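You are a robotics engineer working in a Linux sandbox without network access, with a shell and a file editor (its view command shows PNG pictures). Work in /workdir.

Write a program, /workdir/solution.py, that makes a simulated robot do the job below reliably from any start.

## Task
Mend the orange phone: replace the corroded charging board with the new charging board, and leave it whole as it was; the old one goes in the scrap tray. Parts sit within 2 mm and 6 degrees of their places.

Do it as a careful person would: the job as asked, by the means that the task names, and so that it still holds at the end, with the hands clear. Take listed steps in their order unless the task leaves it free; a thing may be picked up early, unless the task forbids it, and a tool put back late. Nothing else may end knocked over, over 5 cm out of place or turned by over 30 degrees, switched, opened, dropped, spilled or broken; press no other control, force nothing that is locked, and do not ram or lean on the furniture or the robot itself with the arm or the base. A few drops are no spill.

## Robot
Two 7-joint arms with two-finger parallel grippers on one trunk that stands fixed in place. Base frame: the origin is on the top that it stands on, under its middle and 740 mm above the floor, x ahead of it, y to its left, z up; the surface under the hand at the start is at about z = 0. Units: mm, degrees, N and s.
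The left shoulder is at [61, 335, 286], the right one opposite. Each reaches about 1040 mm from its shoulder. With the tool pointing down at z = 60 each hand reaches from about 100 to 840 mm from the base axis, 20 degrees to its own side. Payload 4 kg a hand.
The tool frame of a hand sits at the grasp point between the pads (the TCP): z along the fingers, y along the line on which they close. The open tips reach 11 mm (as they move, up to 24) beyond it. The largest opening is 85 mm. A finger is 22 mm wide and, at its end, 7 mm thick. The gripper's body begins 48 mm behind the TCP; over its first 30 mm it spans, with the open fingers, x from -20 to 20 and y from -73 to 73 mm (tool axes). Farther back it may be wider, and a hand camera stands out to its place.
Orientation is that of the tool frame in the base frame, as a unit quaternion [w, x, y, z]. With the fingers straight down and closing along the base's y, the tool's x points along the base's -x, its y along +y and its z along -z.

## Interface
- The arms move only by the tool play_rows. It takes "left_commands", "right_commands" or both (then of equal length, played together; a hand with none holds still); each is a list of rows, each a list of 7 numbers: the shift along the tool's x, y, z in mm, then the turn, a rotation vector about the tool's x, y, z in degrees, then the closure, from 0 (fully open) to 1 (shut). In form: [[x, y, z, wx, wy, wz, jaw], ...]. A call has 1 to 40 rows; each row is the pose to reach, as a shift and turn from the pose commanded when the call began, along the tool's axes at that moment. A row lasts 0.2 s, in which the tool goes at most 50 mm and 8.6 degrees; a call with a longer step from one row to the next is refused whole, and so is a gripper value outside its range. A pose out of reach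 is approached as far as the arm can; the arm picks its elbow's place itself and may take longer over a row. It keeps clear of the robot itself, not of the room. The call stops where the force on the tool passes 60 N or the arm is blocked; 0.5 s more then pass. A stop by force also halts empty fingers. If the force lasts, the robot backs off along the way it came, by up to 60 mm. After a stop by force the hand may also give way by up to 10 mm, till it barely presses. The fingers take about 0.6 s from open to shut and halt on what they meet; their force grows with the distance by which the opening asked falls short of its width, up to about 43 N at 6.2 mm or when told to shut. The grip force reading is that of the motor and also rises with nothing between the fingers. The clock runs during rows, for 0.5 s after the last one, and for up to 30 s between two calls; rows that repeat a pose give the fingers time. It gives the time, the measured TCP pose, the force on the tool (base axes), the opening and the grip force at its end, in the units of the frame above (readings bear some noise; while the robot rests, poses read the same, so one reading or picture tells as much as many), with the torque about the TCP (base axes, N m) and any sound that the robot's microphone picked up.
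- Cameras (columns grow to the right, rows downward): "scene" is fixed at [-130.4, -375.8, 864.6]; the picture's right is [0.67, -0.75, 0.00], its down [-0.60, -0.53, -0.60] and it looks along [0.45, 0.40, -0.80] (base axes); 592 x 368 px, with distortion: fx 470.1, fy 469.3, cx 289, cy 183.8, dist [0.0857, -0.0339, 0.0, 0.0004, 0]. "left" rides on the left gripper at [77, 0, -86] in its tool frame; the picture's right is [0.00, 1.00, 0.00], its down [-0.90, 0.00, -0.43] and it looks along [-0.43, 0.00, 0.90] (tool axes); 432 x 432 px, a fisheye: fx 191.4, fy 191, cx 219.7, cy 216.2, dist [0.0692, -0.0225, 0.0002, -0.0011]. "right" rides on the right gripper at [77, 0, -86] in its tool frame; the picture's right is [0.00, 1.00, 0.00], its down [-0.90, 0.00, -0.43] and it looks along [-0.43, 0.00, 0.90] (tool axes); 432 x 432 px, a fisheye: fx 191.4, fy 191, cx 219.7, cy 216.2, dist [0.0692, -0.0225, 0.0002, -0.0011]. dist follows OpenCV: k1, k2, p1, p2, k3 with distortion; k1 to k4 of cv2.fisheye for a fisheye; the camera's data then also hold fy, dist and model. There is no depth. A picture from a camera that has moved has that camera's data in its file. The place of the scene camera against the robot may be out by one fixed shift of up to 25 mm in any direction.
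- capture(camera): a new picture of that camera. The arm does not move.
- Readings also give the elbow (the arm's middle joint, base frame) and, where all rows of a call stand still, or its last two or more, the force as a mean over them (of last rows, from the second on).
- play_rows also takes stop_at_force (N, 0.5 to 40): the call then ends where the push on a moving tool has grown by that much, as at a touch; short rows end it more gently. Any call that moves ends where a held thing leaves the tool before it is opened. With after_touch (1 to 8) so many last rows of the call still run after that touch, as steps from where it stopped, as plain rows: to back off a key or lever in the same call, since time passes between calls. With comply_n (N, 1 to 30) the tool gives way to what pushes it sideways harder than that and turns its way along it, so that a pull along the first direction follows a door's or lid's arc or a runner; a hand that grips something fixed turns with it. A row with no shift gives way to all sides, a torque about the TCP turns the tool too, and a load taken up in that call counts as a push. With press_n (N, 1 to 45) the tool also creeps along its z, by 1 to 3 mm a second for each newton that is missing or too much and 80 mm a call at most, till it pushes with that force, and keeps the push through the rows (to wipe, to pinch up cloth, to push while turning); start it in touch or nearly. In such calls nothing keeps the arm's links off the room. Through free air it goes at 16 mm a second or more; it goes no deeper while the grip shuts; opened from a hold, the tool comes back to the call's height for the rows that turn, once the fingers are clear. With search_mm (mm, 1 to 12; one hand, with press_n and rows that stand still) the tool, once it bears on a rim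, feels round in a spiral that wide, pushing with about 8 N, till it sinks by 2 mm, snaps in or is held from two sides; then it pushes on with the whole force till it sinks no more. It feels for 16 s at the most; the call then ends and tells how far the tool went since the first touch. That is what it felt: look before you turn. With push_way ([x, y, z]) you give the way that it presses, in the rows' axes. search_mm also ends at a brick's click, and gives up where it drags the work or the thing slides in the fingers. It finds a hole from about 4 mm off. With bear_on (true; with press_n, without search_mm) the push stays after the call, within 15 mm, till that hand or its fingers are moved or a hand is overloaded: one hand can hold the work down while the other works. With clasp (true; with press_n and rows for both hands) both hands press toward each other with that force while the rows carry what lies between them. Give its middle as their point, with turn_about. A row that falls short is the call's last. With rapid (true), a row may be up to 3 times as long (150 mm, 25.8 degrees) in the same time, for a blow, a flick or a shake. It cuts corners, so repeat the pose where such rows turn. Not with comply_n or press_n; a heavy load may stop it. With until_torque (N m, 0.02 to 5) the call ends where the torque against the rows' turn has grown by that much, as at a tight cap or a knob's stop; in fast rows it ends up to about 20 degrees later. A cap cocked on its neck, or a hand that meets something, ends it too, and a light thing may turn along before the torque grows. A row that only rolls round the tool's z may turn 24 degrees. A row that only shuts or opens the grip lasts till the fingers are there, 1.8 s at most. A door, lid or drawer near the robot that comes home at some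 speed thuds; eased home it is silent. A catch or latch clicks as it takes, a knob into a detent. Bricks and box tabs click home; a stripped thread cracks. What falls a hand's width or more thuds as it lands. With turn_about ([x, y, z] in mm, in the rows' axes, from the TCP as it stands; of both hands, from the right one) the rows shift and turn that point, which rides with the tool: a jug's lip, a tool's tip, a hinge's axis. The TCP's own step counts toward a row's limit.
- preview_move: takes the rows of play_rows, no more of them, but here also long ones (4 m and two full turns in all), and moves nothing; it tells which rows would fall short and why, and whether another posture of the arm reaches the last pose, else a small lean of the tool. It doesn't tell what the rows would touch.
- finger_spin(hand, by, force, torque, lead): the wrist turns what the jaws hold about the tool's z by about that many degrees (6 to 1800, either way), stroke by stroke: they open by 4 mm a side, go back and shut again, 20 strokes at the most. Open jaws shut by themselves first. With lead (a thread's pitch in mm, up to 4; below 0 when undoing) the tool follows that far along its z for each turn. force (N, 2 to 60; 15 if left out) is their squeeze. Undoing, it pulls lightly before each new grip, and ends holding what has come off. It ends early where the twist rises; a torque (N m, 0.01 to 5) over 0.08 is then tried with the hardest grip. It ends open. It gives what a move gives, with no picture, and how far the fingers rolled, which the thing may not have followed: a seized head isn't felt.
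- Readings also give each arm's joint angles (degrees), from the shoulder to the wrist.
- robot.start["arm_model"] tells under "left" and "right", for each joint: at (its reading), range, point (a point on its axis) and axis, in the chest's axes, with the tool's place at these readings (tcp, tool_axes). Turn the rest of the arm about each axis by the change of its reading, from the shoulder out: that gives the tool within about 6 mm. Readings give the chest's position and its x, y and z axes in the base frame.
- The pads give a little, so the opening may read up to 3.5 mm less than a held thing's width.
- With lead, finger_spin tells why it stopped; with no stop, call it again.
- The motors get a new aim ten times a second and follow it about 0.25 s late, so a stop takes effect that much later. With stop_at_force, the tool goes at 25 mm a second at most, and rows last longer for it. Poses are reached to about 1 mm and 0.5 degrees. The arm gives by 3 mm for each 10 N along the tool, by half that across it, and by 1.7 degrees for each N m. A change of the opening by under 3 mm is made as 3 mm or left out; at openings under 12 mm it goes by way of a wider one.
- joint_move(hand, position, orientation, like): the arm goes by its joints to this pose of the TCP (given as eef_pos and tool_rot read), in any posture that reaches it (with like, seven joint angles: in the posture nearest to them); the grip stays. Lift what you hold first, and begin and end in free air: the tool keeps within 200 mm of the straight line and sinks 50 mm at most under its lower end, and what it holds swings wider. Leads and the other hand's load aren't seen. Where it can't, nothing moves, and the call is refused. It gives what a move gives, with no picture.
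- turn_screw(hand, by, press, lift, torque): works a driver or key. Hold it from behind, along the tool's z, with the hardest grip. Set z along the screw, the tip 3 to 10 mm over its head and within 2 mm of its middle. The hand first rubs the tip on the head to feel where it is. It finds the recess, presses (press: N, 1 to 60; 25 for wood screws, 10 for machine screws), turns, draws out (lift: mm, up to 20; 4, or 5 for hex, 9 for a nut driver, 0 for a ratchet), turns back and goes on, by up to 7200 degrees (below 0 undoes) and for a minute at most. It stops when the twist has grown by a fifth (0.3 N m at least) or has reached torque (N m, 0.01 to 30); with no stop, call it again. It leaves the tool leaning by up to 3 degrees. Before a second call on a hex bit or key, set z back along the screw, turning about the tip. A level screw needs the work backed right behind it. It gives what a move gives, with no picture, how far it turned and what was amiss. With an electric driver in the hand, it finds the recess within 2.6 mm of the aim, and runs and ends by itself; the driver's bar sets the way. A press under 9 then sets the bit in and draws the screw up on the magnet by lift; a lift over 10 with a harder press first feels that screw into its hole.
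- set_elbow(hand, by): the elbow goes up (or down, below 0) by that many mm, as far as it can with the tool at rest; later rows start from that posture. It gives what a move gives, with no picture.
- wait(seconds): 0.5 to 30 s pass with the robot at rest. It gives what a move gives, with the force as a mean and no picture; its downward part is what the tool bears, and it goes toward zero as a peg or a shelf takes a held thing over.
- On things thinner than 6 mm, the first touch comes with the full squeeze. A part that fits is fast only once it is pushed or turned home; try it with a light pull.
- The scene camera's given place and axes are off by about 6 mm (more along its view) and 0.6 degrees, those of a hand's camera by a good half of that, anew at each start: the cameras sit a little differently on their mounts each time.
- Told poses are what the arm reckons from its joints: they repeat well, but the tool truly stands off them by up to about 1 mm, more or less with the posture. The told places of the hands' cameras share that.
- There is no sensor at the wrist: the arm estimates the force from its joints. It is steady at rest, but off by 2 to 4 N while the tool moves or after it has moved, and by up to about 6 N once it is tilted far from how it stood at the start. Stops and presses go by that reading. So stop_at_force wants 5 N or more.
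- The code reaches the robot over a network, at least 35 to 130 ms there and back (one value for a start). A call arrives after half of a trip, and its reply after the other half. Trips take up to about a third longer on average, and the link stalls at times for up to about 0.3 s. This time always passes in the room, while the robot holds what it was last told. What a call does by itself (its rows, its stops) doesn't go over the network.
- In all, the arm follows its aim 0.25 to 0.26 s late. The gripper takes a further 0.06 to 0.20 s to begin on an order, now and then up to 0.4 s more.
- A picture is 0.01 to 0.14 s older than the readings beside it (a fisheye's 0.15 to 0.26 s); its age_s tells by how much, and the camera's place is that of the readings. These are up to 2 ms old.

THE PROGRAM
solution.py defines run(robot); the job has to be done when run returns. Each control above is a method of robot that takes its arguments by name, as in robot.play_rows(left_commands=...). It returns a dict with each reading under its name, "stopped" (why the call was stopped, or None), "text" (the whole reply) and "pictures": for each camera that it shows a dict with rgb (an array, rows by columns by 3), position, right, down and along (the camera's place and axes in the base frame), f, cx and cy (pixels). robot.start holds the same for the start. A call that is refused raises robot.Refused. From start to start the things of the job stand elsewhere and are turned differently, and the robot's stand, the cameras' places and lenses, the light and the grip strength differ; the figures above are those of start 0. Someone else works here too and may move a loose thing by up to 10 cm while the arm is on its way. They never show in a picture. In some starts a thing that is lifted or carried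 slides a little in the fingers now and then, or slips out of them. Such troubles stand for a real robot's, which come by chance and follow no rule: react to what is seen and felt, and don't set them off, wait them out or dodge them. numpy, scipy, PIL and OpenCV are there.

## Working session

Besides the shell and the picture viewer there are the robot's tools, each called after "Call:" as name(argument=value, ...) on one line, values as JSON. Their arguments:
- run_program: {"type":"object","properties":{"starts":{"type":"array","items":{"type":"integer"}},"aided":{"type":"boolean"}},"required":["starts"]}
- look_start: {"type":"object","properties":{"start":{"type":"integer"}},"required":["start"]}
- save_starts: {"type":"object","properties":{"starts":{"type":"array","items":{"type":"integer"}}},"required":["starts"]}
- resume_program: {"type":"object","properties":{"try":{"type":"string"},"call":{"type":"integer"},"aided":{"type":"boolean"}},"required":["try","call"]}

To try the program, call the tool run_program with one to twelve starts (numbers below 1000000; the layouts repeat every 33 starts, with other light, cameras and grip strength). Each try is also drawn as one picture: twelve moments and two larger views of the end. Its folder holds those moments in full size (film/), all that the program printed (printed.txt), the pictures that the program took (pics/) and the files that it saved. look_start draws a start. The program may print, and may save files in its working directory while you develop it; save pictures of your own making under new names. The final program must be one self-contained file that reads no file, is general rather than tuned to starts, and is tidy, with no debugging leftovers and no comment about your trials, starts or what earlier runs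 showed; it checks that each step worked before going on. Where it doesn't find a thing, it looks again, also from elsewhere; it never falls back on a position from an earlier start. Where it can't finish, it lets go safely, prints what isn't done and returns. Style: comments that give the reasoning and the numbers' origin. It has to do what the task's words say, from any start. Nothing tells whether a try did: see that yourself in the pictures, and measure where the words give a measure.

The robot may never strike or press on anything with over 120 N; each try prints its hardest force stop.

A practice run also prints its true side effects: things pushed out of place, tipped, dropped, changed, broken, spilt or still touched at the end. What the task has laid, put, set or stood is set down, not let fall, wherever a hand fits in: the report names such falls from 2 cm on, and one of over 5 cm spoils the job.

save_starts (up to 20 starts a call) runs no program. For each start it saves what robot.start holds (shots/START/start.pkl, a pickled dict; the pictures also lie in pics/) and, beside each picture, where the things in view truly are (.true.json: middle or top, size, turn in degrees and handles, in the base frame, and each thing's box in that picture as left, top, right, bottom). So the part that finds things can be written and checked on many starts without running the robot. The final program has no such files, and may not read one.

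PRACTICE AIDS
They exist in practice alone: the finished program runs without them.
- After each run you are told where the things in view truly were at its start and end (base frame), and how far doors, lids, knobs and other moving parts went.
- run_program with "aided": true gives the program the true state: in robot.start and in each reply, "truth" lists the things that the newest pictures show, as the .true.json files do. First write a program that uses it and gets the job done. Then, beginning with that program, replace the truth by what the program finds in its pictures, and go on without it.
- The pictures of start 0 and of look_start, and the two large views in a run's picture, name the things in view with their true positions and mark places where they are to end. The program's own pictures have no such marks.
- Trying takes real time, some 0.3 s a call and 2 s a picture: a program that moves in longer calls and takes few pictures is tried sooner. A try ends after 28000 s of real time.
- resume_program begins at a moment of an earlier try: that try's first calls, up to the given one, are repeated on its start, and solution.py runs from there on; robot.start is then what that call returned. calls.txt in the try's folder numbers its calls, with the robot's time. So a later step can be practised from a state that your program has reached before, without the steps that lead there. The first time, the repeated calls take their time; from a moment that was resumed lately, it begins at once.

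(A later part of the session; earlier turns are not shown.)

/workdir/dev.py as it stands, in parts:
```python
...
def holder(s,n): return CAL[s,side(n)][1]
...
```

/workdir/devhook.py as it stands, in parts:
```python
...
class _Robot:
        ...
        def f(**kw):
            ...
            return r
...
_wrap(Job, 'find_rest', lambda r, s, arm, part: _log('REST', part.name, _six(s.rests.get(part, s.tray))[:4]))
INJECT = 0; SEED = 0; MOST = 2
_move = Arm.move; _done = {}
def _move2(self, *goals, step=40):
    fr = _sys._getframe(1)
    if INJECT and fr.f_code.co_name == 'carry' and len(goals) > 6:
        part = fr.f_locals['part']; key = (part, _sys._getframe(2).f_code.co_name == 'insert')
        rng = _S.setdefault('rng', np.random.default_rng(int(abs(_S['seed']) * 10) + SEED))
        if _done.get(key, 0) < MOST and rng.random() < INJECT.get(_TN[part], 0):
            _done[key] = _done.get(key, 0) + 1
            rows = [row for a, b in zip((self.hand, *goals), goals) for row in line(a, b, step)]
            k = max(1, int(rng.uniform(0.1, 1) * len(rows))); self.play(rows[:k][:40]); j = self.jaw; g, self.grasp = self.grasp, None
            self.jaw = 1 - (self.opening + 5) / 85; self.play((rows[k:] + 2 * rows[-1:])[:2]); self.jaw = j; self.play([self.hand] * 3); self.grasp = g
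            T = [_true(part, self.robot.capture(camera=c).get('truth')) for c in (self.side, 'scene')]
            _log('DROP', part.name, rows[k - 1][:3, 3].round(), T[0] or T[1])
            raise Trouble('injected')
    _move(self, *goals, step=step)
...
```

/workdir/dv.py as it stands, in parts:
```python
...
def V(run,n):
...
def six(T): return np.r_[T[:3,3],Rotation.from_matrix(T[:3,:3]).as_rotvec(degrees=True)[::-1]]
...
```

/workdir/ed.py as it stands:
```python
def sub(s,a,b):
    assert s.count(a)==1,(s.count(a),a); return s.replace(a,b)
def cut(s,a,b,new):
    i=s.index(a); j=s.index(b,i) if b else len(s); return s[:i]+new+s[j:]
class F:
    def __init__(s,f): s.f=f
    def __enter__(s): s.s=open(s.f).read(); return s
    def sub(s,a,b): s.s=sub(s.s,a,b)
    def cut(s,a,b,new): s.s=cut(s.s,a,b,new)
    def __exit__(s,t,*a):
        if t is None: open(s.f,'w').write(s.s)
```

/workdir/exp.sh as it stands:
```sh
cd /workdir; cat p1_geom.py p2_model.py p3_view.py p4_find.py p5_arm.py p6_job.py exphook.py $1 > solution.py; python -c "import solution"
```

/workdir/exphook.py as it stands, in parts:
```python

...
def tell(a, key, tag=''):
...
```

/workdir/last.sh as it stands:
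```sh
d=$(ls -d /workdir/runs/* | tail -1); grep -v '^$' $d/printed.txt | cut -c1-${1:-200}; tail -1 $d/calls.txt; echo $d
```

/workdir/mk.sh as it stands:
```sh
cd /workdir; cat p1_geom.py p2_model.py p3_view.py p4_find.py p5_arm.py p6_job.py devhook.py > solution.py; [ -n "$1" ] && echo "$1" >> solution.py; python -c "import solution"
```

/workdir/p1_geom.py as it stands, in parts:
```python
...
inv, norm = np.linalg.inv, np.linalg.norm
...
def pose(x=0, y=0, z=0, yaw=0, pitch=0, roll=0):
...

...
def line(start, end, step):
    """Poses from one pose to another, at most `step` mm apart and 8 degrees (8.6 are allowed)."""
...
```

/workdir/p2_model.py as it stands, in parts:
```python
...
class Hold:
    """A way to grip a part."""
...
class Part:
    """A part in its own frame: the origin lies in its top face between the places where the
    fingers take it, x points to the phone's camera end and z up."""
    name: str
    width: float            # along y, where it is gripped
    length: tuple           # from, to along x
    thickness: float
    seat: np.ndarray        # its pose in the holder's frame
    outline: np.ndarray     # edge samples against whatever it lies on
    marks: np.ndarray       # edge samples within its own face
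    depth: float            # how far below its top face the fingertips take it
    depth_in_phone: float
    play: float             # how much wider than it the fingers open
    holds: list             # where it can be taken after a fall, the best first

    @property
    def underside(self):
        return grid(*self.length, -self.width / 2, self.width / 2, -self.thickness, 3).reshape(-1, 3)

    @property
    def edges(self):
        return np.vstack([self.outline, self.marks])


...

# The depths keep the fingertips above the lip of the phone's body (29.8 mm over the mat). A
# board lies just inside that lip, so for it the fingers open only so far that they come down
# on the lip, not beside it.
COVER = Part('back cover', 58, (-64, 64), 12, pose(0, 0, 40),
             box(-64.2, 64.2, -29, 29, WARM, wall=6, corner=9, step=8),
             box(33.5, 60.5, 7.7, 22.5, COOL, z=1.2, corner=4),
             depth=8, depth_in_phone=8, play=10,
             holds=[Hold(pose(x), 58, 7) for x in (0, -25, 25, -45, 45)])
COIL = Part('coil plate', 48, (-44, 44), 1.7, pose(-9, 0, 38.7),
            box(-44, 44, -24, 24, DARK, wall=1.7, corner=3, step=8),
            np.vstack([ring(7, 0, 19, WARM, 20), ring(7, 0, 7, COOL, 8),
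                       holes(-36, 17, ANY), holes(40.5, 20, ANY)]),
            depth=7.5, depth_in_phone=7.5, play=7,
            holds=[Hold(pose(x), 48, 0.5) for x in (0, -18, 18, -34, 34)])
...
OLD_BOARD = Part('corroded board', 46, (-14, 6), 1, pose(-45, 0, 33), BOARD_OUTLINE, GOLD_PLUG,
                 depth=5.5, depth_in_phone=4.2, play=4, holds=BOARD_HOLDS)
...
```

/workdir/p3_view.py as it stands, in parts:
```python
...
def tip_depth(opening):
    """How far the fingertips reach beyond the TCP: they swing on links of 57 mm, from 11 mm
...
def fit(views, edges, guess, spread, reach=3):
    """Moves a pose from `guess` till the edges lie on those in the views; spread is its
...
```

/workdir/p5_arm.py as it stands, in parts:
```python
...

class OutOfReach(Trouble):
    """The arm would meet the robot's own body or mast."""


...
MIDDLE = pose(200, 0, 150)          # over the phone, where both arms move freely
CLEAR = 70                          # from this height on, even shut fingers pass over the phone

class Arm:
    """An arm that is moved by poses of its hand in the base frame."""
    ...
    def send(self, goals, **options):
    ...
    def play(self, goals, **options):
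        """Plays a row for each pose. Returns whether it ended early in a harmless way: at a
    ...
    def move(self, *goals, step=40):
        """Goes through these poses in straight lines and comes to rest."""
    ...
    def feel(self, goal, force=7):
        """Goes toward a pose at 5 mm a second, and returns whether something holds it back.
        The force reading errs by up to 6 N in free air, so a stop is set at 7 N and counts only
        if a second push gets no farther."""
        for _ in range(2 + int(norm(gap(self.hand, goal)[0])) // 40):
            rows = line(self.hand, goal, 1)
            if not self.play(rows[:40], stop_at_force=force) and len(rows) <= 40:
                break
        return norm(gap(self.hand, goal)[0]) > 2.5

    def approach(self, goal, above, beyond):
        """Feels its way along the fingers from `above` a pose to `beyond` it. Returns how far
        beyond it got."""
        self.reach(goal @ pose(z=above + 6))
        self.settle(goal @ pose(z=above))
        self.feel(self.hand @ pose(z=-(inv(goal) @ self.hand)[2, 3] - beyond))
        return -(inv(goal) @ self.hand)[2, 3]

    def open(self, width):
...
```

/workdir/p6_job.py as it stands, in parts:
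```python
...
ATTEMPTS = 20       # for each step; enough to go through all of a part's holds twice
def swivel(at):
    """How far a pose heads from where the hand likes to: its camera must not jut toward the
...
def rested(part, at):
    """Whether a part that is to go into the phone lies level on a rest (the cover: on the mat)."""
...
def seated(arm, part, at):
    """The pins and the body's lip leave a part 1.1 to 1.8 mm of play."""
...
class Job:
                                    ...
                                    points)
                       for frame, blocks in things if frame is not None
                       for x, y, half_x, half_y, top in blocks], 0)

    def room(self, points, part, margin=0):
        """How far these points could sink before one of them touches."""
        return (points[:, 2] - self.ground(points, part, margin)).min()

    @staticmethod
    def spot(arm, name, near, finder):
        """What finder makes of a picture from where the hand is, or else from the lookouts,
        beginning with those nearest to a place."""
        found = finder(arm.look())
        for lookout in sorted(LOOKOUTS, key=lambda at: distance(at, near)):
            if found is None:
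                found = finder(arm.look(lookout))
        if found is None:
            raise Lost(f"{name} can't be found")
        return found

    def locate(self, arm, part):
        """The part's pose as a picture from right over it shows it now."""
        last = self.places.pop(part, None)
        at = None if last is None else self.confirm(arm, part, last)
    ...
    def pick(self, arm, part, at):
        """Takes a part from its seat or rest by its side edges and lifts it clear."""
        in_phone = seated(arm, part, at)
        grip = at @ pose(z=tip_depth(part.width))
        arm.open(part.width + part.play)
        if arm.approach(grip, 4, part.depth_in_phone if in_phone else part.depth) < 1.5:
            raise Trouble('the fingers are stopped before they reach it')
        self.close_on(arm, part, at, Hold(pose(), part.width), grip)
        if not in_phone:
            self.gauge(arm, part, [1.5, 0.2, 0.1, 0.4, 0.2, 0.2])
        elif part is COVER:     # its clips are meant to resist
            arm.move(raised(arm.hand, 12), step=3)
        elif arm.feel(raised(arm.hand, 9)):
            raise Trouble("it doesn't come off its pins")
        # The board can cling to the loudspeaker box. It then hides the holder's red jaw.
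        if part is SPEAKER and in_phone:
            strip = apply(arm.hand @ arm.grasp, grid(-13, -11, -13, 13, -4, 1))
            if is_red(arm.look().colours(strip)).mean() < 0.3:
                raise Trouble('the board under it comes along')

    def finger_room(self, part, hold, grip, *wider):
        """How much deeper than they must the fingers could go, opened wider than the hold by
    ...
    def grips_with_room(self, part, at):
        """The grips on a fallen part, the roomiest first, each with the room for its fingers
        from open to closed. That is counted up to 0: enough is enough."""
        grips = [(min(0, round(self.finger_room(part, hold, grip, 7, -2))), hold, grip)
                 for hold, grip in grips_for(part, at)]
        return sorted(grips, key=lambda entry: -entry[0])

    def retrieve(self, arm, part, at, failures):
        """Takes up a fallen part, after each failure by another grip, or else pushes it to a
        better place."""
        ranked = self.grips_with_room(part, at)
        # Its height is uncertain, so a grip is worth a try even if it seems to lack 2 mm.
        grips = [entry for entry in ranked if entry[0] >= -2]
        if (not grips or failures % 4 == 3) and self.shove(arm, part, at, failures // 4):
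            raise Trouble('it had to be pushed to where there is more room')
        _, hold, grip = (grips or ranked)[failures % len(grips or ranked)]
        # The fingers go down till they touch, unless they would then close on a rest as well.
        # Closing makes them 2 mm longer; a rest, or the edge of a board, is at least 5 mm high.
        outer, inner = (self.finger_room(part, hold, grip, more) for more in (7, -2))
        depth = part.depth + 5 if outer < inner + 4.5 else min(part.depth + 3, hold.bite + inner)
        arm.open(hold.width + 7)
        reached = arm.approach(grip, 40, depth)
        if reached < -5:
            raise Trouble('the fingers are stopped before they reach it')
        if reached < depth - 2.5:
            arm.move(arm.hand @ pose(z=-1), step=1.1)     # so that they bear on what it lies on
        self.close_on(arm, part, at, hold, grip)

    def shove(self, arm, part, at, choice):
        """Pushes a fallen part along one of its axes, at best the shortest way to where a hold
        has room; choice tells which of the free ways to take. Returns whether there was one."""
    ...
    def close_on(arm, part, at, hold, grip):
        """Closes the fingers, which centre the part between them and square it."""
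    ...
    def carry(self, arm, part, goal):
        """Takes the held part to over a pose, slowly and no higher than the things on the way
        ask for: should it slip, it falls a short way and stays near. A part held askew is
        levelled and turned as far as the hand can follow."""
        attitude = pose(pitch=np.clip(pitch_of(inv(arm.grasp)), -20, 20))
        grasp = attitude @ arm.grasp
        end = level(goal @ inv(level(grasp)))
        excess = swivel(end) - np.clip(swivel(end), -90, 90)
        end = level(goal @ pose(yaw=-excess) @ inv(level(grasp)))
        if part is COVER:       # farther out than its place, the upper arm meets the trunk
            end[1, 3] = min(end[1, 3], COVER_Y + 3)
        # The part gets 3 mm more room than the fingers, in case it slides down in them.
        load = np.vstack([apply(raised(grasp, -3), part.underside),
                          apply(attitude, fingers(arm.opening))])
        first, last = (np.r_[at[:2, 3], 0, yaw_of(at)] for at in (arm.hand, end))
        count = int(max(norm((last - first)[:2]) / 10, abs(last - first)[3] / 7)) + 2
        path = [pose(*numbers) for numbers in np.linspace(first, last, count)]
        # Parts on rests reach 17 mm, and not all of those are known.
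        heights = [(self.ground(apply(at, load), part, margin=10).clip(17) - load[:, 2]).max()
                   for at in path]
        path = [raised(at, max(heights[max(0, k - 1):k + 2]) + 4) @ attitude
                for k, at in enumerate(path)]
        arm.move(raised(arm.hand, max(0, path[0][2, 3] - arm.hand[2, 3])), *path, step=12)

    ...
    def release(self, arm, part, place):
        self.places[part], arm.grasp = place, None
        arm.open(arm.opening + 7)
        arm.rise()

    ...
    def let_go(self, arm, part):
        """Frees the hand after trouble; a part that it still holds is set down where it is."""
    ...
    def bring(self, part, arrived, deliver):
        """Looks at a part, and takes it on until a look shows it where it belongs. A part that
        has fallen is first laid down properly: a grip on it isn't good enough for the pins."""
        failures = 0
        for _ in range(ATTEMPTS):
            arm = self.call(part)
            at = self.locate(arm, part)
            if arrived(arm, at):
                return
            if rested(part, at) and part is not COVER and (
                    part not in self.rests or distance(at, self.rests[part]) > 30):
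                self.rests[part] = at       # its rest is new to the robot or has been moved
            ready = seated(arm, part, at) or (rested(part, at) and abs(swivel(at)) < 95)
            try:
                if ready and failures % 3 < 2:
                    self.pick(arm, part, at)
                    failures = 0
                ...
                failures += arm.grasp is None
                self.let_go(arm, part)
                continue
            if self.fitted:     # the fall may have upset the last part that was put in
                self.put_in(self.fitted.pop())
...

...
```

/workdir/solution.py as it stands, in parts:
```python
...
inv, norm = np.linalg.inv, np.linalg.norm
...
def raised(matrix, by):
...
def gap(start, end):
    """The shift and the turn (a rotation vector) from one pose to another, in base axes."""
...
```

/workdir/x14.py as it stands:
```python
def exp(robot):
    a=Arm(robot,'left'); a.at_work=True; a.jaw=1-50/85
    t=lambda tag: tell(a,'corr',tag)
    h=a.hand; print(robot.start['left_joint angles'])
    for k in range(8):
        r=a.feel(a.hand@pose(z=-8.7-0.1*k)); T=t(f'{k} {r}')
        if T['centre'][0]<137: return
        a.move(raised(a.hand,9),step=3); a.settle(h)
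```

Call:
resume_program(try="048_start46", call=209, aided=true)

```text
start 46: the program ran to its end; ended at 508 s after 31 calls; force stops 0; side effects: none; picture: runs/055_start46/film.png
truly, at the start (base frame, mm): new charging board middle [76.0, -177.0, 15.0], turned -75.0 degrees; phone body middle [187.0, -40.0, 31.0], turned -90.0 degrees; orange back cover middle [187.0, -40.0, 34.0], turned -90.0 degrees; scrap tray top [241.0, -170.0, 4.0], turned -21.0 degrees; leaflet middle [480.0, -94.0, 133.0], turned -79.0 degrees
truly, at the end (base frame, mm): rugged phone battery middle [184.0, -40.0, 32.0], turned -90.0 degrees; new charging board middle [76.0, -177.0, 15.0], turned -75.0 degrees; loudspeaker box middle [208.0, 190.0, 15.0], turned -90.0 degrees; coil plate middle [176.0, 109.0, 14.0], turned -91.0 degrees; phone body middle [187.0, -40.0, 31.0], turned -90.0 degrees; orange back cover middle [54.0, 166.0, 6.0], turned -1.0 degrees; corroded charging board middle [138.0, -40.0, 34.0], turned -91.0 degrees; scrap tray top [241.0, -170.0, 4.0], turned -21.0 degrees; parts board middle [76.0, -177.0, 7.0], turned -75.0 degrees; scrap tray middle [241.0, -170.0, 12.0], turned -21.0 degrees; parts board middle [177.0, 145.0, 7.0], turned -90.0 degrees; leaflet middle [480.0, -94.0, 133.0], turned -79.0 degrees
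```

```bash
cd /workdir && sh last.sh 200
```

```text
[73.5, 32.2, -5.1, 118.8, 5.6, 28.9, -82.2]
#1 0 False hand [141.8 -39.1  49.9  -0.5  -0.1  -0.5] w 50.5 F [-0.4, 1.9, 2.1] [([138.0, -40.0, 34.0], -1.0, 0, [32.0, 36.0])]
#2 1 False hand [141.2 -39.1  49.9  -0.5  -0.1  -0.5] w 50.5 F [0.0, 1.4, 1.5] [([138.0, -40.0, 34.0], -1.0, 0, [32.0, 36.0])]
#3 2 False hand [141.7 -39.   50.2  -0.5  -0.1  -0.5] w 50.5 F [0.1, -0.1, 2.8] [([138.0, -40.0, 34.0], -1.0, 0, [32.0, 36.0])]
#4 3 False hand [141.6 -39.2  50.1  -0.5  -0.1  -0.5] w 50.5 F [-0.2, 1.0, 1.4] [([138.0, -40.0, 34.0], -1.0, 0, [32.0, 36.0])]
#5 4 False hand [141.6 -38.9  49.8  -0.5  -0.1  -0.5] w 50.5 F [-1.5, 0.9, 2.0] [([138.0, -40.0, 34.0], -1.0, 0, [32.0, 36.0])]
#6 5 False hand [141.7 -39.   49.8  -0.5  -0.1  -0.5] w 50.5 F [0.2, 1.6, 3.0] [([138.0, -40.0, 34.0], -1.0, 0, [32.0, 36.0])]
#7 6 False hand [141.5 -38.9  50.1  -0.5  -0.1  -0.3] w 50.5 F [0.9, 2.3, 4.1] [([138.0, -40.0, 34.0], -1.0, 0, [32.0, 36.0])]
#8 7 False hand [141.9 -38.9  49.8  -0.5  -0.1  -0.5] w 50.5 F [0.8, 0.4, 4.4] [([138.0, -40.0, 34.0], -1.0, 0, [32.0, 36.0])]
240 507.6 s play_rows
/workdir/runs/055_start46
```

```bash
cd /workdir && python - <<'E'
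from dv import *
v=V('048_start46',40); g=v.d['places'].get('corr'); g=v.d['holder']@OLD_BOARD.seat
at,sc=fit([v],OLD_BOARD.marks,g,[2,2,0.01,3,0.01,0.01]); print(six(at),sc)
open('x14.py','w').write(f'''
AT=np.array({at.tolist()})
def exp(robot):
    a=Arm(robot,'left'); a.at_work=True; a.jaw=1-50/85
    t=lambda tag: tell(a,'corr',tag)
    goal=AT@pose(z=tip_depth(46)); g=a.hand@pose(z=-(inv(goal)@a.hand)[2,3]-4.2); rows=line(a.hand,g,1); print(six(a.hand),six(g),len(rows))
    r=a.send(rows,stop_at_force=7); print(r['clock'],r['stopped']); t('')
''')
E
sh exp.sh x14.py
```

```text
[141.7 -38.9  32.8  -0.3   0.    0. ] 0.875
```

Call:
resume_program(try="048_start46", call=209, aided=true)

```text
start 46: the program ran to its end; ended at 468 s after 2 calls; force stops 0; side effects: mend body is still touched; picture: runs/056_start46/film.png
truly, at the start (base frame, mm): new charging board middle [76.0, -177.0, 15.0], turned -75.0 degrees; phone body middle [187.0, -40.0, 31.0], turned -90.0 degrees; orange back cover middle [187.0, -40.0, 34.0], turned -90.0 degrees; scrap tray top [241.0, -170.0, 4.0], turned -21.0 degrees; leaflet middle [480.0, -94.0, 133.0], turned -79.0 degrees
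truly, at the end (base frame, mm): rugged phone battery middle [184.0, -40.0, 32.0], turned -90.0 degrees; new charging board middle [76.0, -177.0, 15.0], turned -75.0 degrees; loudspeaker box middle [208.0, 190.0, 15.0], turned -90.0 degrees; coil plate middle [176.0, 109.0, 14.0], turned -91.0 degrees; phone body middle [187.0, -40.0, 31.0], turned -90.0 degrees; orange back cover middle [54.0, 166.0, 6.0], turned -1.0 degrees; corroded charging board middle [138.0, -40.0, 34.0], turned -91.0 degrees; scrap tray top [241.0, -170.0, 4.0], turned -21.0 degrees; parts board middle [76.0, -177.0, 7.0], turned -75.0 degrees; scrap tray middle [241.0, -170.0, 12.0], turned -21.0 degrees; parts board middle [177.0, 145.0, 7.0], turned -90.0 degrees; leaflet middle [480.0, -94.0, 133.0], turned -79.0 degrees
```

```bash
cd /workdir && sh last.sh 200
```

```text
[141.7 -38.8  58.9  -0.5  -0.1  -0.5] [141.7 -38.9  50.1  -0.5  -0.1  -0.5] 9
467.9 None
#1  hand [141.9 -39.   49.8  -0.5  -0.1  -0.5] w 50.5 F [0.2, 2.1, 2.7] [([138.0, -40.0, 34.0], -1.0, 0, [32.0, 36.0])]
211 468.0 s capture
/workdir/runs/056_start46
```

```bash
cd /workdir && cat > x14.py <<'E'
def exp(robot):
    a=Arm(robot,'left'); a.at_work=True; a.jaw=1-50/85
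    h=a.hand; rng=np.random.default_rng(0)
    for k in range(90):
        a.feel(pose(*rng.uniform(-.5,.5,2)+[0,0.3*(k//15)],-8.8)@h); p=six(a.hand)
        if k%3==2:
            T=[t for t in robot.capture(camera='left')['truth'] if t['name'][:4]=='corr'][0]
            if T['centre'][0]<137 or T['tilt'] or k%15==14: print(k,p,a.force,T['centre'],T['yaw'],T['tilt'])
            if T['centre'][0]<137: return
        a.move(pose(0,0.3*(k//15))@h,step=3)
E
sh exp.sh x14.py
```

```text
(no output)
```

Call:
resume_program(try="048_start46", call=209, aided=true)

```text
start 46: the program ran to its end; ended at 823 s after 210 calls; force stops 0; side effects: none; picture: runs/057_start46/film.png
truly, at the start (base frame, mm): new charging board middle [76.0, -177.0, 15.0], turned -75.0 degrees; phone body middle [187.0, -40.0, 31.0], turned -90.0 degrees; orange back cover middle [187.0, -40.0, 34.0], turned -90.0 degrees; scrap tray top [241.0, -170.0, 4.0], turned -21.0 degrees; leaflet middle [480.0, -94.0, 133.0], turned -79.0 degrees
truly, at the end (base frame, mm): rugged phone battery middle [184.0, -40.0, 32.0], turned -90.0 degrees; new charging board middle [76.0, -177.0, 15.0], turned -75.0 degrees; loudspeaker box middle [208.0, 190.0, 15.0], turned -90.0 degrees; coil plate middle [176.0, 109.0, 14.0], turned -91.0 degrees; phone body middle [187.0, -40.0, 31.0], turned -90.0 degrees; orange back cover middle [54.0, 166.0, 6.0], turned -1.0 degrees; corroded charging board middle [138.0, -39.0, 34.0], turned -90.0 degrees; scrap tray top [241.0, -170.0, 4.0], turned -21.0 degrees; parts board middle [76.0, -177.0, 7.0], turned -75.0 degrees; scrap tray middle [241.0, -170.0, 12.0], turned -21.0 degrees; parts board middle [177.0, 145.0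, 7.0], turned -90.0 degrees; leaflet middle [480.0, -94.0, 133.0], turned -79.0 degrees
```

```bash
cd /workdir && sh last.sh 200
```

```text
14 [141.8 -39.   50.1  -0.5   0.1  -0.6] [-0.1, 0.7, 1.4] [138.0, -40.0, 34.0] -91.0 0
29 [141.7 -38.6  49.8  -0.5  -0.3  -0.5] [0.8, 0.6, 1.2] [138.0, -40.0, 34.0] -91.0 0
44 [141.  -38.5  50.   -0.5  -0.1  -0.5] [0.0, -0.2, 1.2] [138.0, -39.0, 34.0] -91.0 0
59 [142.2 -38.1  50.4  -0.5  -0.1  -0.5] [0.7, 0.7, 1.3] [138.0, -39.0, 34.0] -90.0 0
74 [140.9 -36.7  50.   -0.5  -0.1  -0.5] [-0.4, -0.3, 1.7] [138.0, -39.0, 34.0] -91.0 0
89 [142.  -36.7  49.8  -0.5  -0.1  -0.5] [-0.1, -0.3, 0.8] [138.0, -39.0, 34.0] -90.0 0
419 823.3 s play_rows
/workdir/runs/057_start46
```

```bash
cd /workdir && python - <<'E'
from ed import F
import re
with F('p2_model.py') as f:
    f.sub("    play: float             # how much wider than it the fingers open\n","")
    f.s=re.sub(r", play=\d+","",f.s)
    f.cut("# The depths keep the fingertips","COVER = Part","""# The depths keep the fingertips above the lip of the phone's body (29.8 mm over the mat). A
# board lies so low that for it they just bear on that lip.
""")
with F('p5_arm.py') as f:
    f.sub('''class OutOfReach(Trouble):''','''class Stuck(Trouble):
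    """A part resists a light pull. A pull of some 12 N would take the phone out of its holder."""


class OutOfReach(Trouble):''')
    f.cut("        for _ in range(2 + int(norm(gap","    def approach","""        stops = 0
        for _ in range(5):
            stops += self.play(line(self.hand, goal, 1)[:40], stop_at_force=force)
            held_back = norm(gap(self.hand, goal)[0]) > 2.5
            if stops == 2 or not held_back:
                break
        return held_back

""")
    f.sub("CLEAR = 70  ","PLAY = 7                            # the fingers open this much wider than a part\nCLEAR = 70  ")
with F('p6_job.py') as f:
    f.sub("arm.open(part.width + part.play)","arm.open(part.width + PLAY)")
    f.s=f.s.replace("arm.opening + 7","arm.opening + PLAY").replace("hold.width + 7","hold.width + PLAY").replace("grip, 7, -2)","grip, PLAY, -2)").replace("in (7, -2)","in (PLAY, -2)")
    f.cut("        elif part is COVER:     # its clips","        # The board can cling","""        if part is COVER and in_phone:      # its clips are meant to resist
            arm.move(raised(arm.hand, 12), step=3)
        else:
            self.lift(arm)
""")
    f.sub("""        self.close_on(arm, part, at, hold, grip)

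""","""        self.close_on(arm, part, at, hold, grip)
        self.lift(arm)

""")
    f.sub("""    @staticmethod
    def gauge""",'''    @staticmethod
    def lift(arm):
        """Lifts the held part by more than the pins are long."""
        if arm.feel(raised(arm.hand, 9)):
            raise Stuck("it doesn't come free")

    @staticmethod
    def gauge''')
    f.cut("        count = int(max(norm((last","        # Parts on rests","""        stations, path = [first, last], []
        # Lengthwise, the coil plate would just fit into the gap between the holder and the
        # parts board, where no finger gets at it. So it goes over that gap crosswise.
        if part is COIL and abs(last - first)[1] > 60:
            stations[1:1] = [np.r_[at[:3], np.copysign(75, first[3] + 30)] for at in stations]
        for one, other in zip(stations, stations[1:]):
            count = int(max(norm((other - one)[:2]) / 10, abs(other - one)[3] / 7)) + 2
            path += [pose(*numbers) for numbers in np.linspace(one, other, count)]
""")
    f.sub("""            ready = seated(arm, part, at) or (rested(part, at) and abs(swivel(at)) < 95)
""","""            usual = Hold(pose(), part.width, part.depth - 3), at @ pose(z=tip_depth(part.width))
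            ready = seated(arm, part, at) or (rested(part, at) and abs(swivel(at)) < 95
                                              and self.finger_room(part, *usual, PLAY) > 0)
""")
    f.sub("        failures = 0\n        for _ in range(ATTEMPTS)","        failures = stuck = 0\n        for _ in range(ATTEMPTS)")
    f.sub("""                self.let_go(arm, part)
                continue
""","""                stuck += isinstance(trouble, Stuck)
                self.let_go(arm, part)
                if stuck == 3:
                    break
                continue
""")
E
sh mk.sh "ATTEMPTS=16; SEED=3; MOST=3; INJECT={'coil':.9}"; sed -i 's/k = max(1, int(rng.uniform(0.1, 1) \* len(rows))); self.play(rows\[:k\]\[:40\])/k = max(1, int(rng.uniform(*SPAN) * len(rows))); [self.play(rows[:k][i:i + 40]) for i in range(0, k, 40)]/; s/^INJECT = 0; SEED = 0; MOST = 2/INJECT = 0; SEED = 0; MOST = 2; SPAN = (0.1, 1)/' devhook.py; sh mk.sh "ATTEMPTS=16; SEED=3; MOST=3; SPAN=(0.25,0.85); INJECT={'coil':.9}"; grep -n SPAN solution.py | cut -c1-120
```

```text
1296:INJECT = 0; SEED = 0; MOST = 2; SPAN = (0.1, 1)
1306:            k = max(1, int(rng.uniform(*SPAN) * len(rows))); [self.play(rows[:k][i:i + 40]) for i in range(0, k, 40
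1319:ATTEMPTS=16; SEED=3; MOST=3; SPAN=(0.25,0.85); INJECT={'coil':.9}
```

Call:
run_program(starts=[50,51,52,43], aided=true)

```text
start 50: the program ran to its end; ended at 1221 s after 575 calls; force stops 0; side effects: none; picture: runs/058_start50/film.png
truly, at the start (base frame, mm): new charging board middle [74.0, -186.0, 15.0], turned -84.0 degrees; phone body middle [187.0, 10.0, 31.0], turned -90.0 degrees; orange back cover middle [187.0, 10.0, 34.0], turned -90.0 degrees; scrap tray top [231.0, -135.0, 4.0], turned -134.0 degrees; leaflet middle [478.0, -128.0, 133.0], turned -86.0 degrees; scrap tray middle [231.0, -135.0, 12.0], turned -134.0 degrees; parts board middle [177.0, 195.0, 7.0], turned -90.0 degrees
truly, at the end (base frame, mm): rugged phone battery middle [184.0, 10.0, 32.0], turned -90.0 degrees; new charging board middle [138.0, 11.0, 34.0], turned -90.0 degrees; loudspeaker box middle [143.0, 10.0, 35.0], turned -90.0 degrees; coil plate middle [180.0, 93.0, 9.0], turned -17.0 degrees; phone body middle [187.0, 10.0, 31.0], turned -90.0 degrees; orange back cover middle [54.0, 165.0, 6.0], turned 0.0 degrees; corroded charging board middle [228.0, -135.0, 6.0], turned -90.0 degrees; scrap tray top [231.0, -135.0, 4.0], turned -134.0 degrees; leaflet middle [478.0, -128.0, 133.0], turned -86.0 degrees; scrap tray middle [231.0, -135.0, 12.0], turned -134.0 degrees; parts board middle [182.0, 193.0, 7.0], turned -89.0 degrees

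start 51: the program ran to its end; ended at 1000 s after 509 calls; force stops 0; side effects: none; picture: runs/058_start51/film.png
truly, at the start (base frame, mm): new charging board middle [123.0, -181.0, 15.0], turned -68.0 degrees; phone body middle [187.0, -40.0, 31.0], turned -90.0 degrees; orange back cover middle [187.0, -40.0, 34.0], turned -90.0 degrees; scrap tray top [237.0, -215.0, 4.0], turned -90.0 degrees; leaflet middle [482.0, -90.0, 133.0], turned -77.0 degrees; scrap tray middle [237.0, -215.0, 12.0], turned -90.0 degrees
truly, at the end (base frame, mm): rugged phone battery middle [184.0, -40.0, 32.0], turned -90.0 degrees; new charging board middle [138.0, -40.0, 34.0], turned -90.0 degrees; loudspeaker box middle [142.0, -39.0, 35.0], turned -90.0 degrees; coil plate middle [177.0, -39.0, 38.0], turned -90.0 degrees; phone body middle [187.0, -40.0, 31.0], turned -90.0 degrees; orange back cover middle [187.0, -40.0, 34.0], turned -90.0 degrees; corroded charging board middle [233.0, -214.0, 6.0], turned -90.0 degrees; scrap tray top [237.0, -215.0, 4.0], turned -90.0 degrees; leaflet middle [482.0, -90.0, 133.0], turned -77.0 degrees; scrap tray middle [237.0, -215.0, 12.0], turned -90.0 degrees; parts board middle [177.0, 146.0, 7.0], turned -90.0 degrees; parts board middle [123.0, -181.0, 7.0], turned -68.0 degrees

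start 52: the program ran to its end; ended at 1251 s after 554 calls; force stops 0; side effects: none; picture: runs/058_start52/film.png
truly, at the start (base frame, mm): new charging board middle [85.0, -190.0, 15.0], turned -106.0 degrees; phone body middle [187.0, -40.0, 31.0], turned -90.0 degrees; orange back cover middle [187.0, -40.0, 34.0], turned -90.0 degrees; scrap tray top [240.0, -175.0, 4.0], turned 97.0 degrees; leaflet middle [464.0, -63.0, 133.0], turned -77.0 degrees; scrap tray middle [240.0, -175.0, 12.0], turned 97.0 degrees
truly, at the end (base frame, mm): rugged phone battery middle [184.0, -40.0, 32.0], turned -90.0 degrees; new charging board middle [138.0, -40.0, 34.0], turned -90.0 degrees; loudspeaker box middle [142.0, -40.0, 35.0], turned -90.0 degrees; coil plate middle [181.0, 36.0, 10.0], turned -15.0 degrees; phone body middle [187.0, -40.0, 31.0], turned -90.0 degrees; orange back cover middle [54.0, 166.0, 6.0], turned 0.0 degrees; corroded charging board middle [237.0, -174.0, 6.0], turned -90.0 degrees; scrap tray top [240.0, -175.0, 4.0], turned 97.0 degrees; leaflet middle [464.0, -63.0, 133.0], turned -77.0 degrees; scrap tray middle [240.0, -175.0, 12.0], turned 97.0 degrees; parts board middle [182.0, 146.0, 7.0], turned -83.0 degrees

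start 43: the program ran to its end; ended at 905 s after 449 calls; force stops 0; side effects: none; picture: runs/058_start43/film.png
truly, at the start (base frame, mm): new charging board middle [87.0, -158.0, 15.0], turned -90.0 degrees; phone body middle [187.0, 10.0, 31.0], turned -90.0 degrees; orange back cover middle [187.0, 10.0, 34.0], turned -90.0 degrees; scrap tray top [245.0, -115.0, 4.0], turned 157.0 degrees; leaflet middle [482.0, -3.0, 133.0], turned -98.0 degrees; scrap tray middle [245.0, -115.0, 12.0], turned 157.0 degrees; parts board middle [177.0, 195.0, 7.0], turned -90.0 degrees
truly, at the end (base frame, mm): rugged phone battery middle [184.0, 10.0, 32.0], turned -90.0 degrees; new charging board middle [138.0, 10.0, 34.0], turned -90.0 degrees; loudspeaker box middle [142.0, 11.0, 35.0], turned -90.0 degrees; coil plate middle [178.0, 10.0, 38.0], turned -90.0 degrees; phone body middle [187.0, 10.0, 31.0], turned -90.0 degrees; orange back cover middle [187.0, 10.0, 34.0], turned -90.0 degrees; corroded charging board middle [240.0, -115.0, 6.0], turned -90.0 degrees; scrap tray top [245.0, -115.0, 4.0], turned 157.0 degrees; parts board middle [178.0, 195.0, 7.0], turned -90.0 degrees; scrap tray middle [245.0, -115.0, 12.0], turned 157.0 degrees; leaflet middle [482.0, -3.0, 133.0], turned -98.0 degrees
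```

```bash
cd /workdir && python rec.py 058 0; grep -h TEXT runs/058*/printed.txt | head -5 | cut -c1-200
```

```text
== 058_start43 OK [449 905] END 7 drops
    @53 coil plate [178 11 64] T(178,10,38 y71 t0) 
        0 at [178 11 39 71 1 0] #14 20 best 0 use 0 w48 [0 0] [70 13 -9] T(178,10,38 y71 t0)
    @ SLIP coil plate:  
        0 at [178 9 39 70 1 1] #19 20 best 0 use 0 w48 [0 0] [70 13 -9] T(178,9,38 y71 t0) GOT 47.98272776248604
    @104 coil plate [171 151 47] T(174,155,14 y75 t0) 
        0 at [174 155 15 75 0 -0] #47 20 best 0 use 0 w48 [0 0] [74 13 -10] T(174,155,14 y75 t0) GOT 47.99999999999095
    @244 coil plate [173 151 48] T(175,156,14 y67 t0) 
        0 at [174 156 15 67 0 0] #51 20 best 0 use 0 w48 [0 0] [67 13 -9] T(175,156,14 y67 t0) GOT 47.999999998644384
    @288 coil plate [178 10 64] T(179,11,38 y70 t0) 
        0 at [178 11 40 70 1 2] #58 20 best 0 use 0 w48 [0 0] [70 13 -9] T(179,11,38 y70 t0) GOT 47.97258562357297
    @ SLIP coil plate:  
        0 at [175 127 12 74 -7 10] #62 18 best 0 use 0 w48 [0 0] [75 13 -10] T(175,127,10 y75 t11) GOT 47.903422580909
    @360 coil plate [178 106 51] T(176,103,12 y74 t2) 
        0 at [54 165 12 90 0 -0] #73 3 best 0 use 0 w58 [25 0] [90 0 0] T(54,165,6 y90 t0) it is out of the arm's reach
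== 058_start50 FAIL [575 1221] END 4 drops
    @52 coil plate [178 48 64] T(176,64,21 y90 t28) 
        0 at [177 65 22 88 21 -22] #15 18 best 0 use 0 w48 [0 0] [90 12 -12] T(176,64,21 y90 t28) GOT 47.999993052499775
    @78 coil plate [168 132 44] T(170,150,14 y76 t0) 
        0 at [170 151 15 76 0 -0] #19 20 best 0 use 0 w48 [0 0] [75 13 -10] T(170,150,14 y76 t0) closed to 45.2 mm 
        1 at [170 151 15 76 0 -0] #23 20 best 0 use 0 w48 [-18 0] [75 13 -10] T(170,150,14 y76 t0) GOT 47.999999999884906
    @121 coil plate [162 133 44] T(172,150,14 y59 t0) 
        0 at [172 150 15 60 0 -0] #27 20 best 0 use 0 w48 [0 0] [59 14 -8] T(172,150,14 y59 t0) GOT 47.99999999984241
    @282 coil plate [179 100 60] T(178,94,9 y76 t4) closed to 45.6 mm closed to 43.3 mm 
        2 at [181 95 15 75 -0 -0] #63 18 best 0 use 0 w48 [18 0] [74 13 -10] T(178,95,9 y76 t4) GOT 47.99999999737555 closed to 44.1 mm closed to 43.3 mm 
        2 at [180 95 15 72 -0 -0] #72 18 best 0 use 0 w48 [18 0] [71 13 -9] T(178,95,9 y73 t4) GOT 47.999999996990496 closed to 44.5 mm closed to 43.3 mm 
        2 at [180 95 15 71 -0 -0] #81 18 best 0 use 0 w48 [18 0] [70 13 -9] T(178,94,9 y73 t4) GOT 47.99999999642606 closed to 46.0 mm closed to 45.6 mm 
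        2 at [182 94 15 73 -0 -0] #90 18 best 0 use 0 w48 [18 0] [73 13 -10] T(180,94,9 y74 t4) GOT 47.99999999736347 closed to 44.8 mm closed to 43.3 mm 
        2 at [179 96 9 73 4 -3] #99 18 best 0 use 0 w48 [18 0] [73 13 -10] T(179,95,9 y73 t4) GOT 47.99996683837138 nothing is felt where it was to lie Stopped: the coil plate doesn't get to its place
== 058_start51 OK [509 1000] END 7 drops
    @52 coil plate [178 -31 64] T(178,-25,38 y75 t0) 
        0 at [178 -26 39 75 0 0] #14 20 best 0 use 0 w48 [0 0] [74 13 -10] T(178,-25,38 y75 t0) GOT 47.999999996181806
    @81 coil plate [174 63 47] T(175,73,10 y76 t11) 
        0 at [174 73 11 76 -6 10] #19 18 best 0 use 0 w48 [0 0] [76 13 -10] T(175,73,10 y76 t11) GOT 47.89115501054119
    @111 coil plate [172 91 49] T(175,93,13 y31 t13) 
        0 at [175 92 14 30 -3 12] #23 13 best 0 use 0 w47 [-34 0] [31 15 -4] T(175,93,13 y31 t13) closed to 44.8 mm 
        1 at [175 78 11 26 -3 12] #27 10 best 0 use 0 w48 [-18 0] [28 17 8] T(176,79,10 y27 t13) GOT 48.0
    @ SLIP coil plate:  
        0 at [175 75 11 30 -3 12] #31 10 best 0 use 0 w48 [0 0] [32 17 6] T(174,76,10 y31 t12) GOT 48.0
    @320 coil plate [177 110 42] T(178,106,14 y75 t0) 
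        0 at [178 106 15 74 0 -0] #60 20 best 0 use 0 w48 [0 0] [74 13 -10] T(178,106,14 y75 t0) GOT 47.999999999368015
    @369 coil plate [178 110 42] T(178,110,14 y63 t0) 
        0 at [178 109 15 62 0 0] #67 20 best 0 use 0 w48 [0 0] [62 13 -8] T(178,110,14 y63 t0) GOT 47.99999999951794
    @419 coil plate [177 111 42] T(177,111,14 y65 t0) 
        0 at [177 110 15 65 0 -0] #74 20 best 0 use 0 w48 [0 0] [65 13 -9] T(177,111,14 y65 t0) GOT 47.999999999957886
== 058_start52 FAIL [554 1251] END 7 drops
    @54 coil plate [178 -40 64] T(177,-33,38 y75 t0) 
        0 at [177 -32 39 75 -0 0] #14 20 best 0 use 0 w48 [0 0] [74 13 -10] T(177,-33,38 y75 t0) GOT 47.9999999968715
    @83 coil plate [171 110 47] T(174,115,14 y65 t0) 
        0 at [173 115 15 65 -0 -0] #42 20 best 0 use 0 w48 [0 0] [64 13 -8] T(174,115,14 y65 t0) GOT 47.9999999966453
    @222 coil plate [170 109 48] T(175,114,14 y51 t0) 
        0 at [175 114 15 52 0 0] #46 20 best 0 use 0 w48 [0 0] [51 14 -7] T(175,114,14 y51 t0) GOT 47.99999999944345
    @274 coil plate [179 36 59] T(180,37,9 y77 t4) closed to 45.5 mm closed to 45.1 mm 
        2 at [182 38 10 79 3 -4] #59 18 best 0 use 0 w48 [18 0] [78 13 -10] T(182,37,9 y79 t4) GOT 47.99453027106032
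    @ SLIP coil plate:  
        0 at [176 38 9 77 3 -4] #63 18 best 0 use 0 w48 [0 0] [77 13 -10] T(177,38,9 y77 t4) GOT 47.99380270398327
    @ SLIP coil plate:  
        0 at [183 35 19 75 14 -11] #67 18 best 0 use 0 w48 [0 0] [75 13 -10] T(183,35,18 y75 t15) GOT 47.99990615275013 
        0 at [182 37 10 74 3 -4] #73 16 best 0 use 0 w48 [0 0] [74 13 -10] T(182,37,10 y75 t4) GOT 47.98923367712932 nothing is felt where it was to lie closed to 45.1 mm closed to 45.5 mm 
        2 at [182 39 9 77 3 -4] #83 18 best 0 use 0 w48 [18 0] [76 13 -10] T(182,38,9 y77 t4) GOT 47.9921580424136
    @ SLIP coil plate:  
        0 at [179 35 18 75 10 -12] #87 17 best 0 use 0 w48 [0 0] [76 13 -10] T(180,35,18 y76 t14) GOT 47.911670316593245 closed to 45.5 mm closed to 45.5 mm 
        2 at [185 38 15 74 -0 -0] #96 18 best 0 use 0 w48 [18 0] [73 13 -10] T(184,37,9 y75 t4) GOT 47.999999995532086 Stopped: the coil plate doesn't get to its place
23 of 25
[402 814] TEXT ["right hand out of reach, approached as far as the arm can: row 12 (row 12: the arm would meet the robot's body; short by 10.0 mm and 8.0 degrees)"]
```

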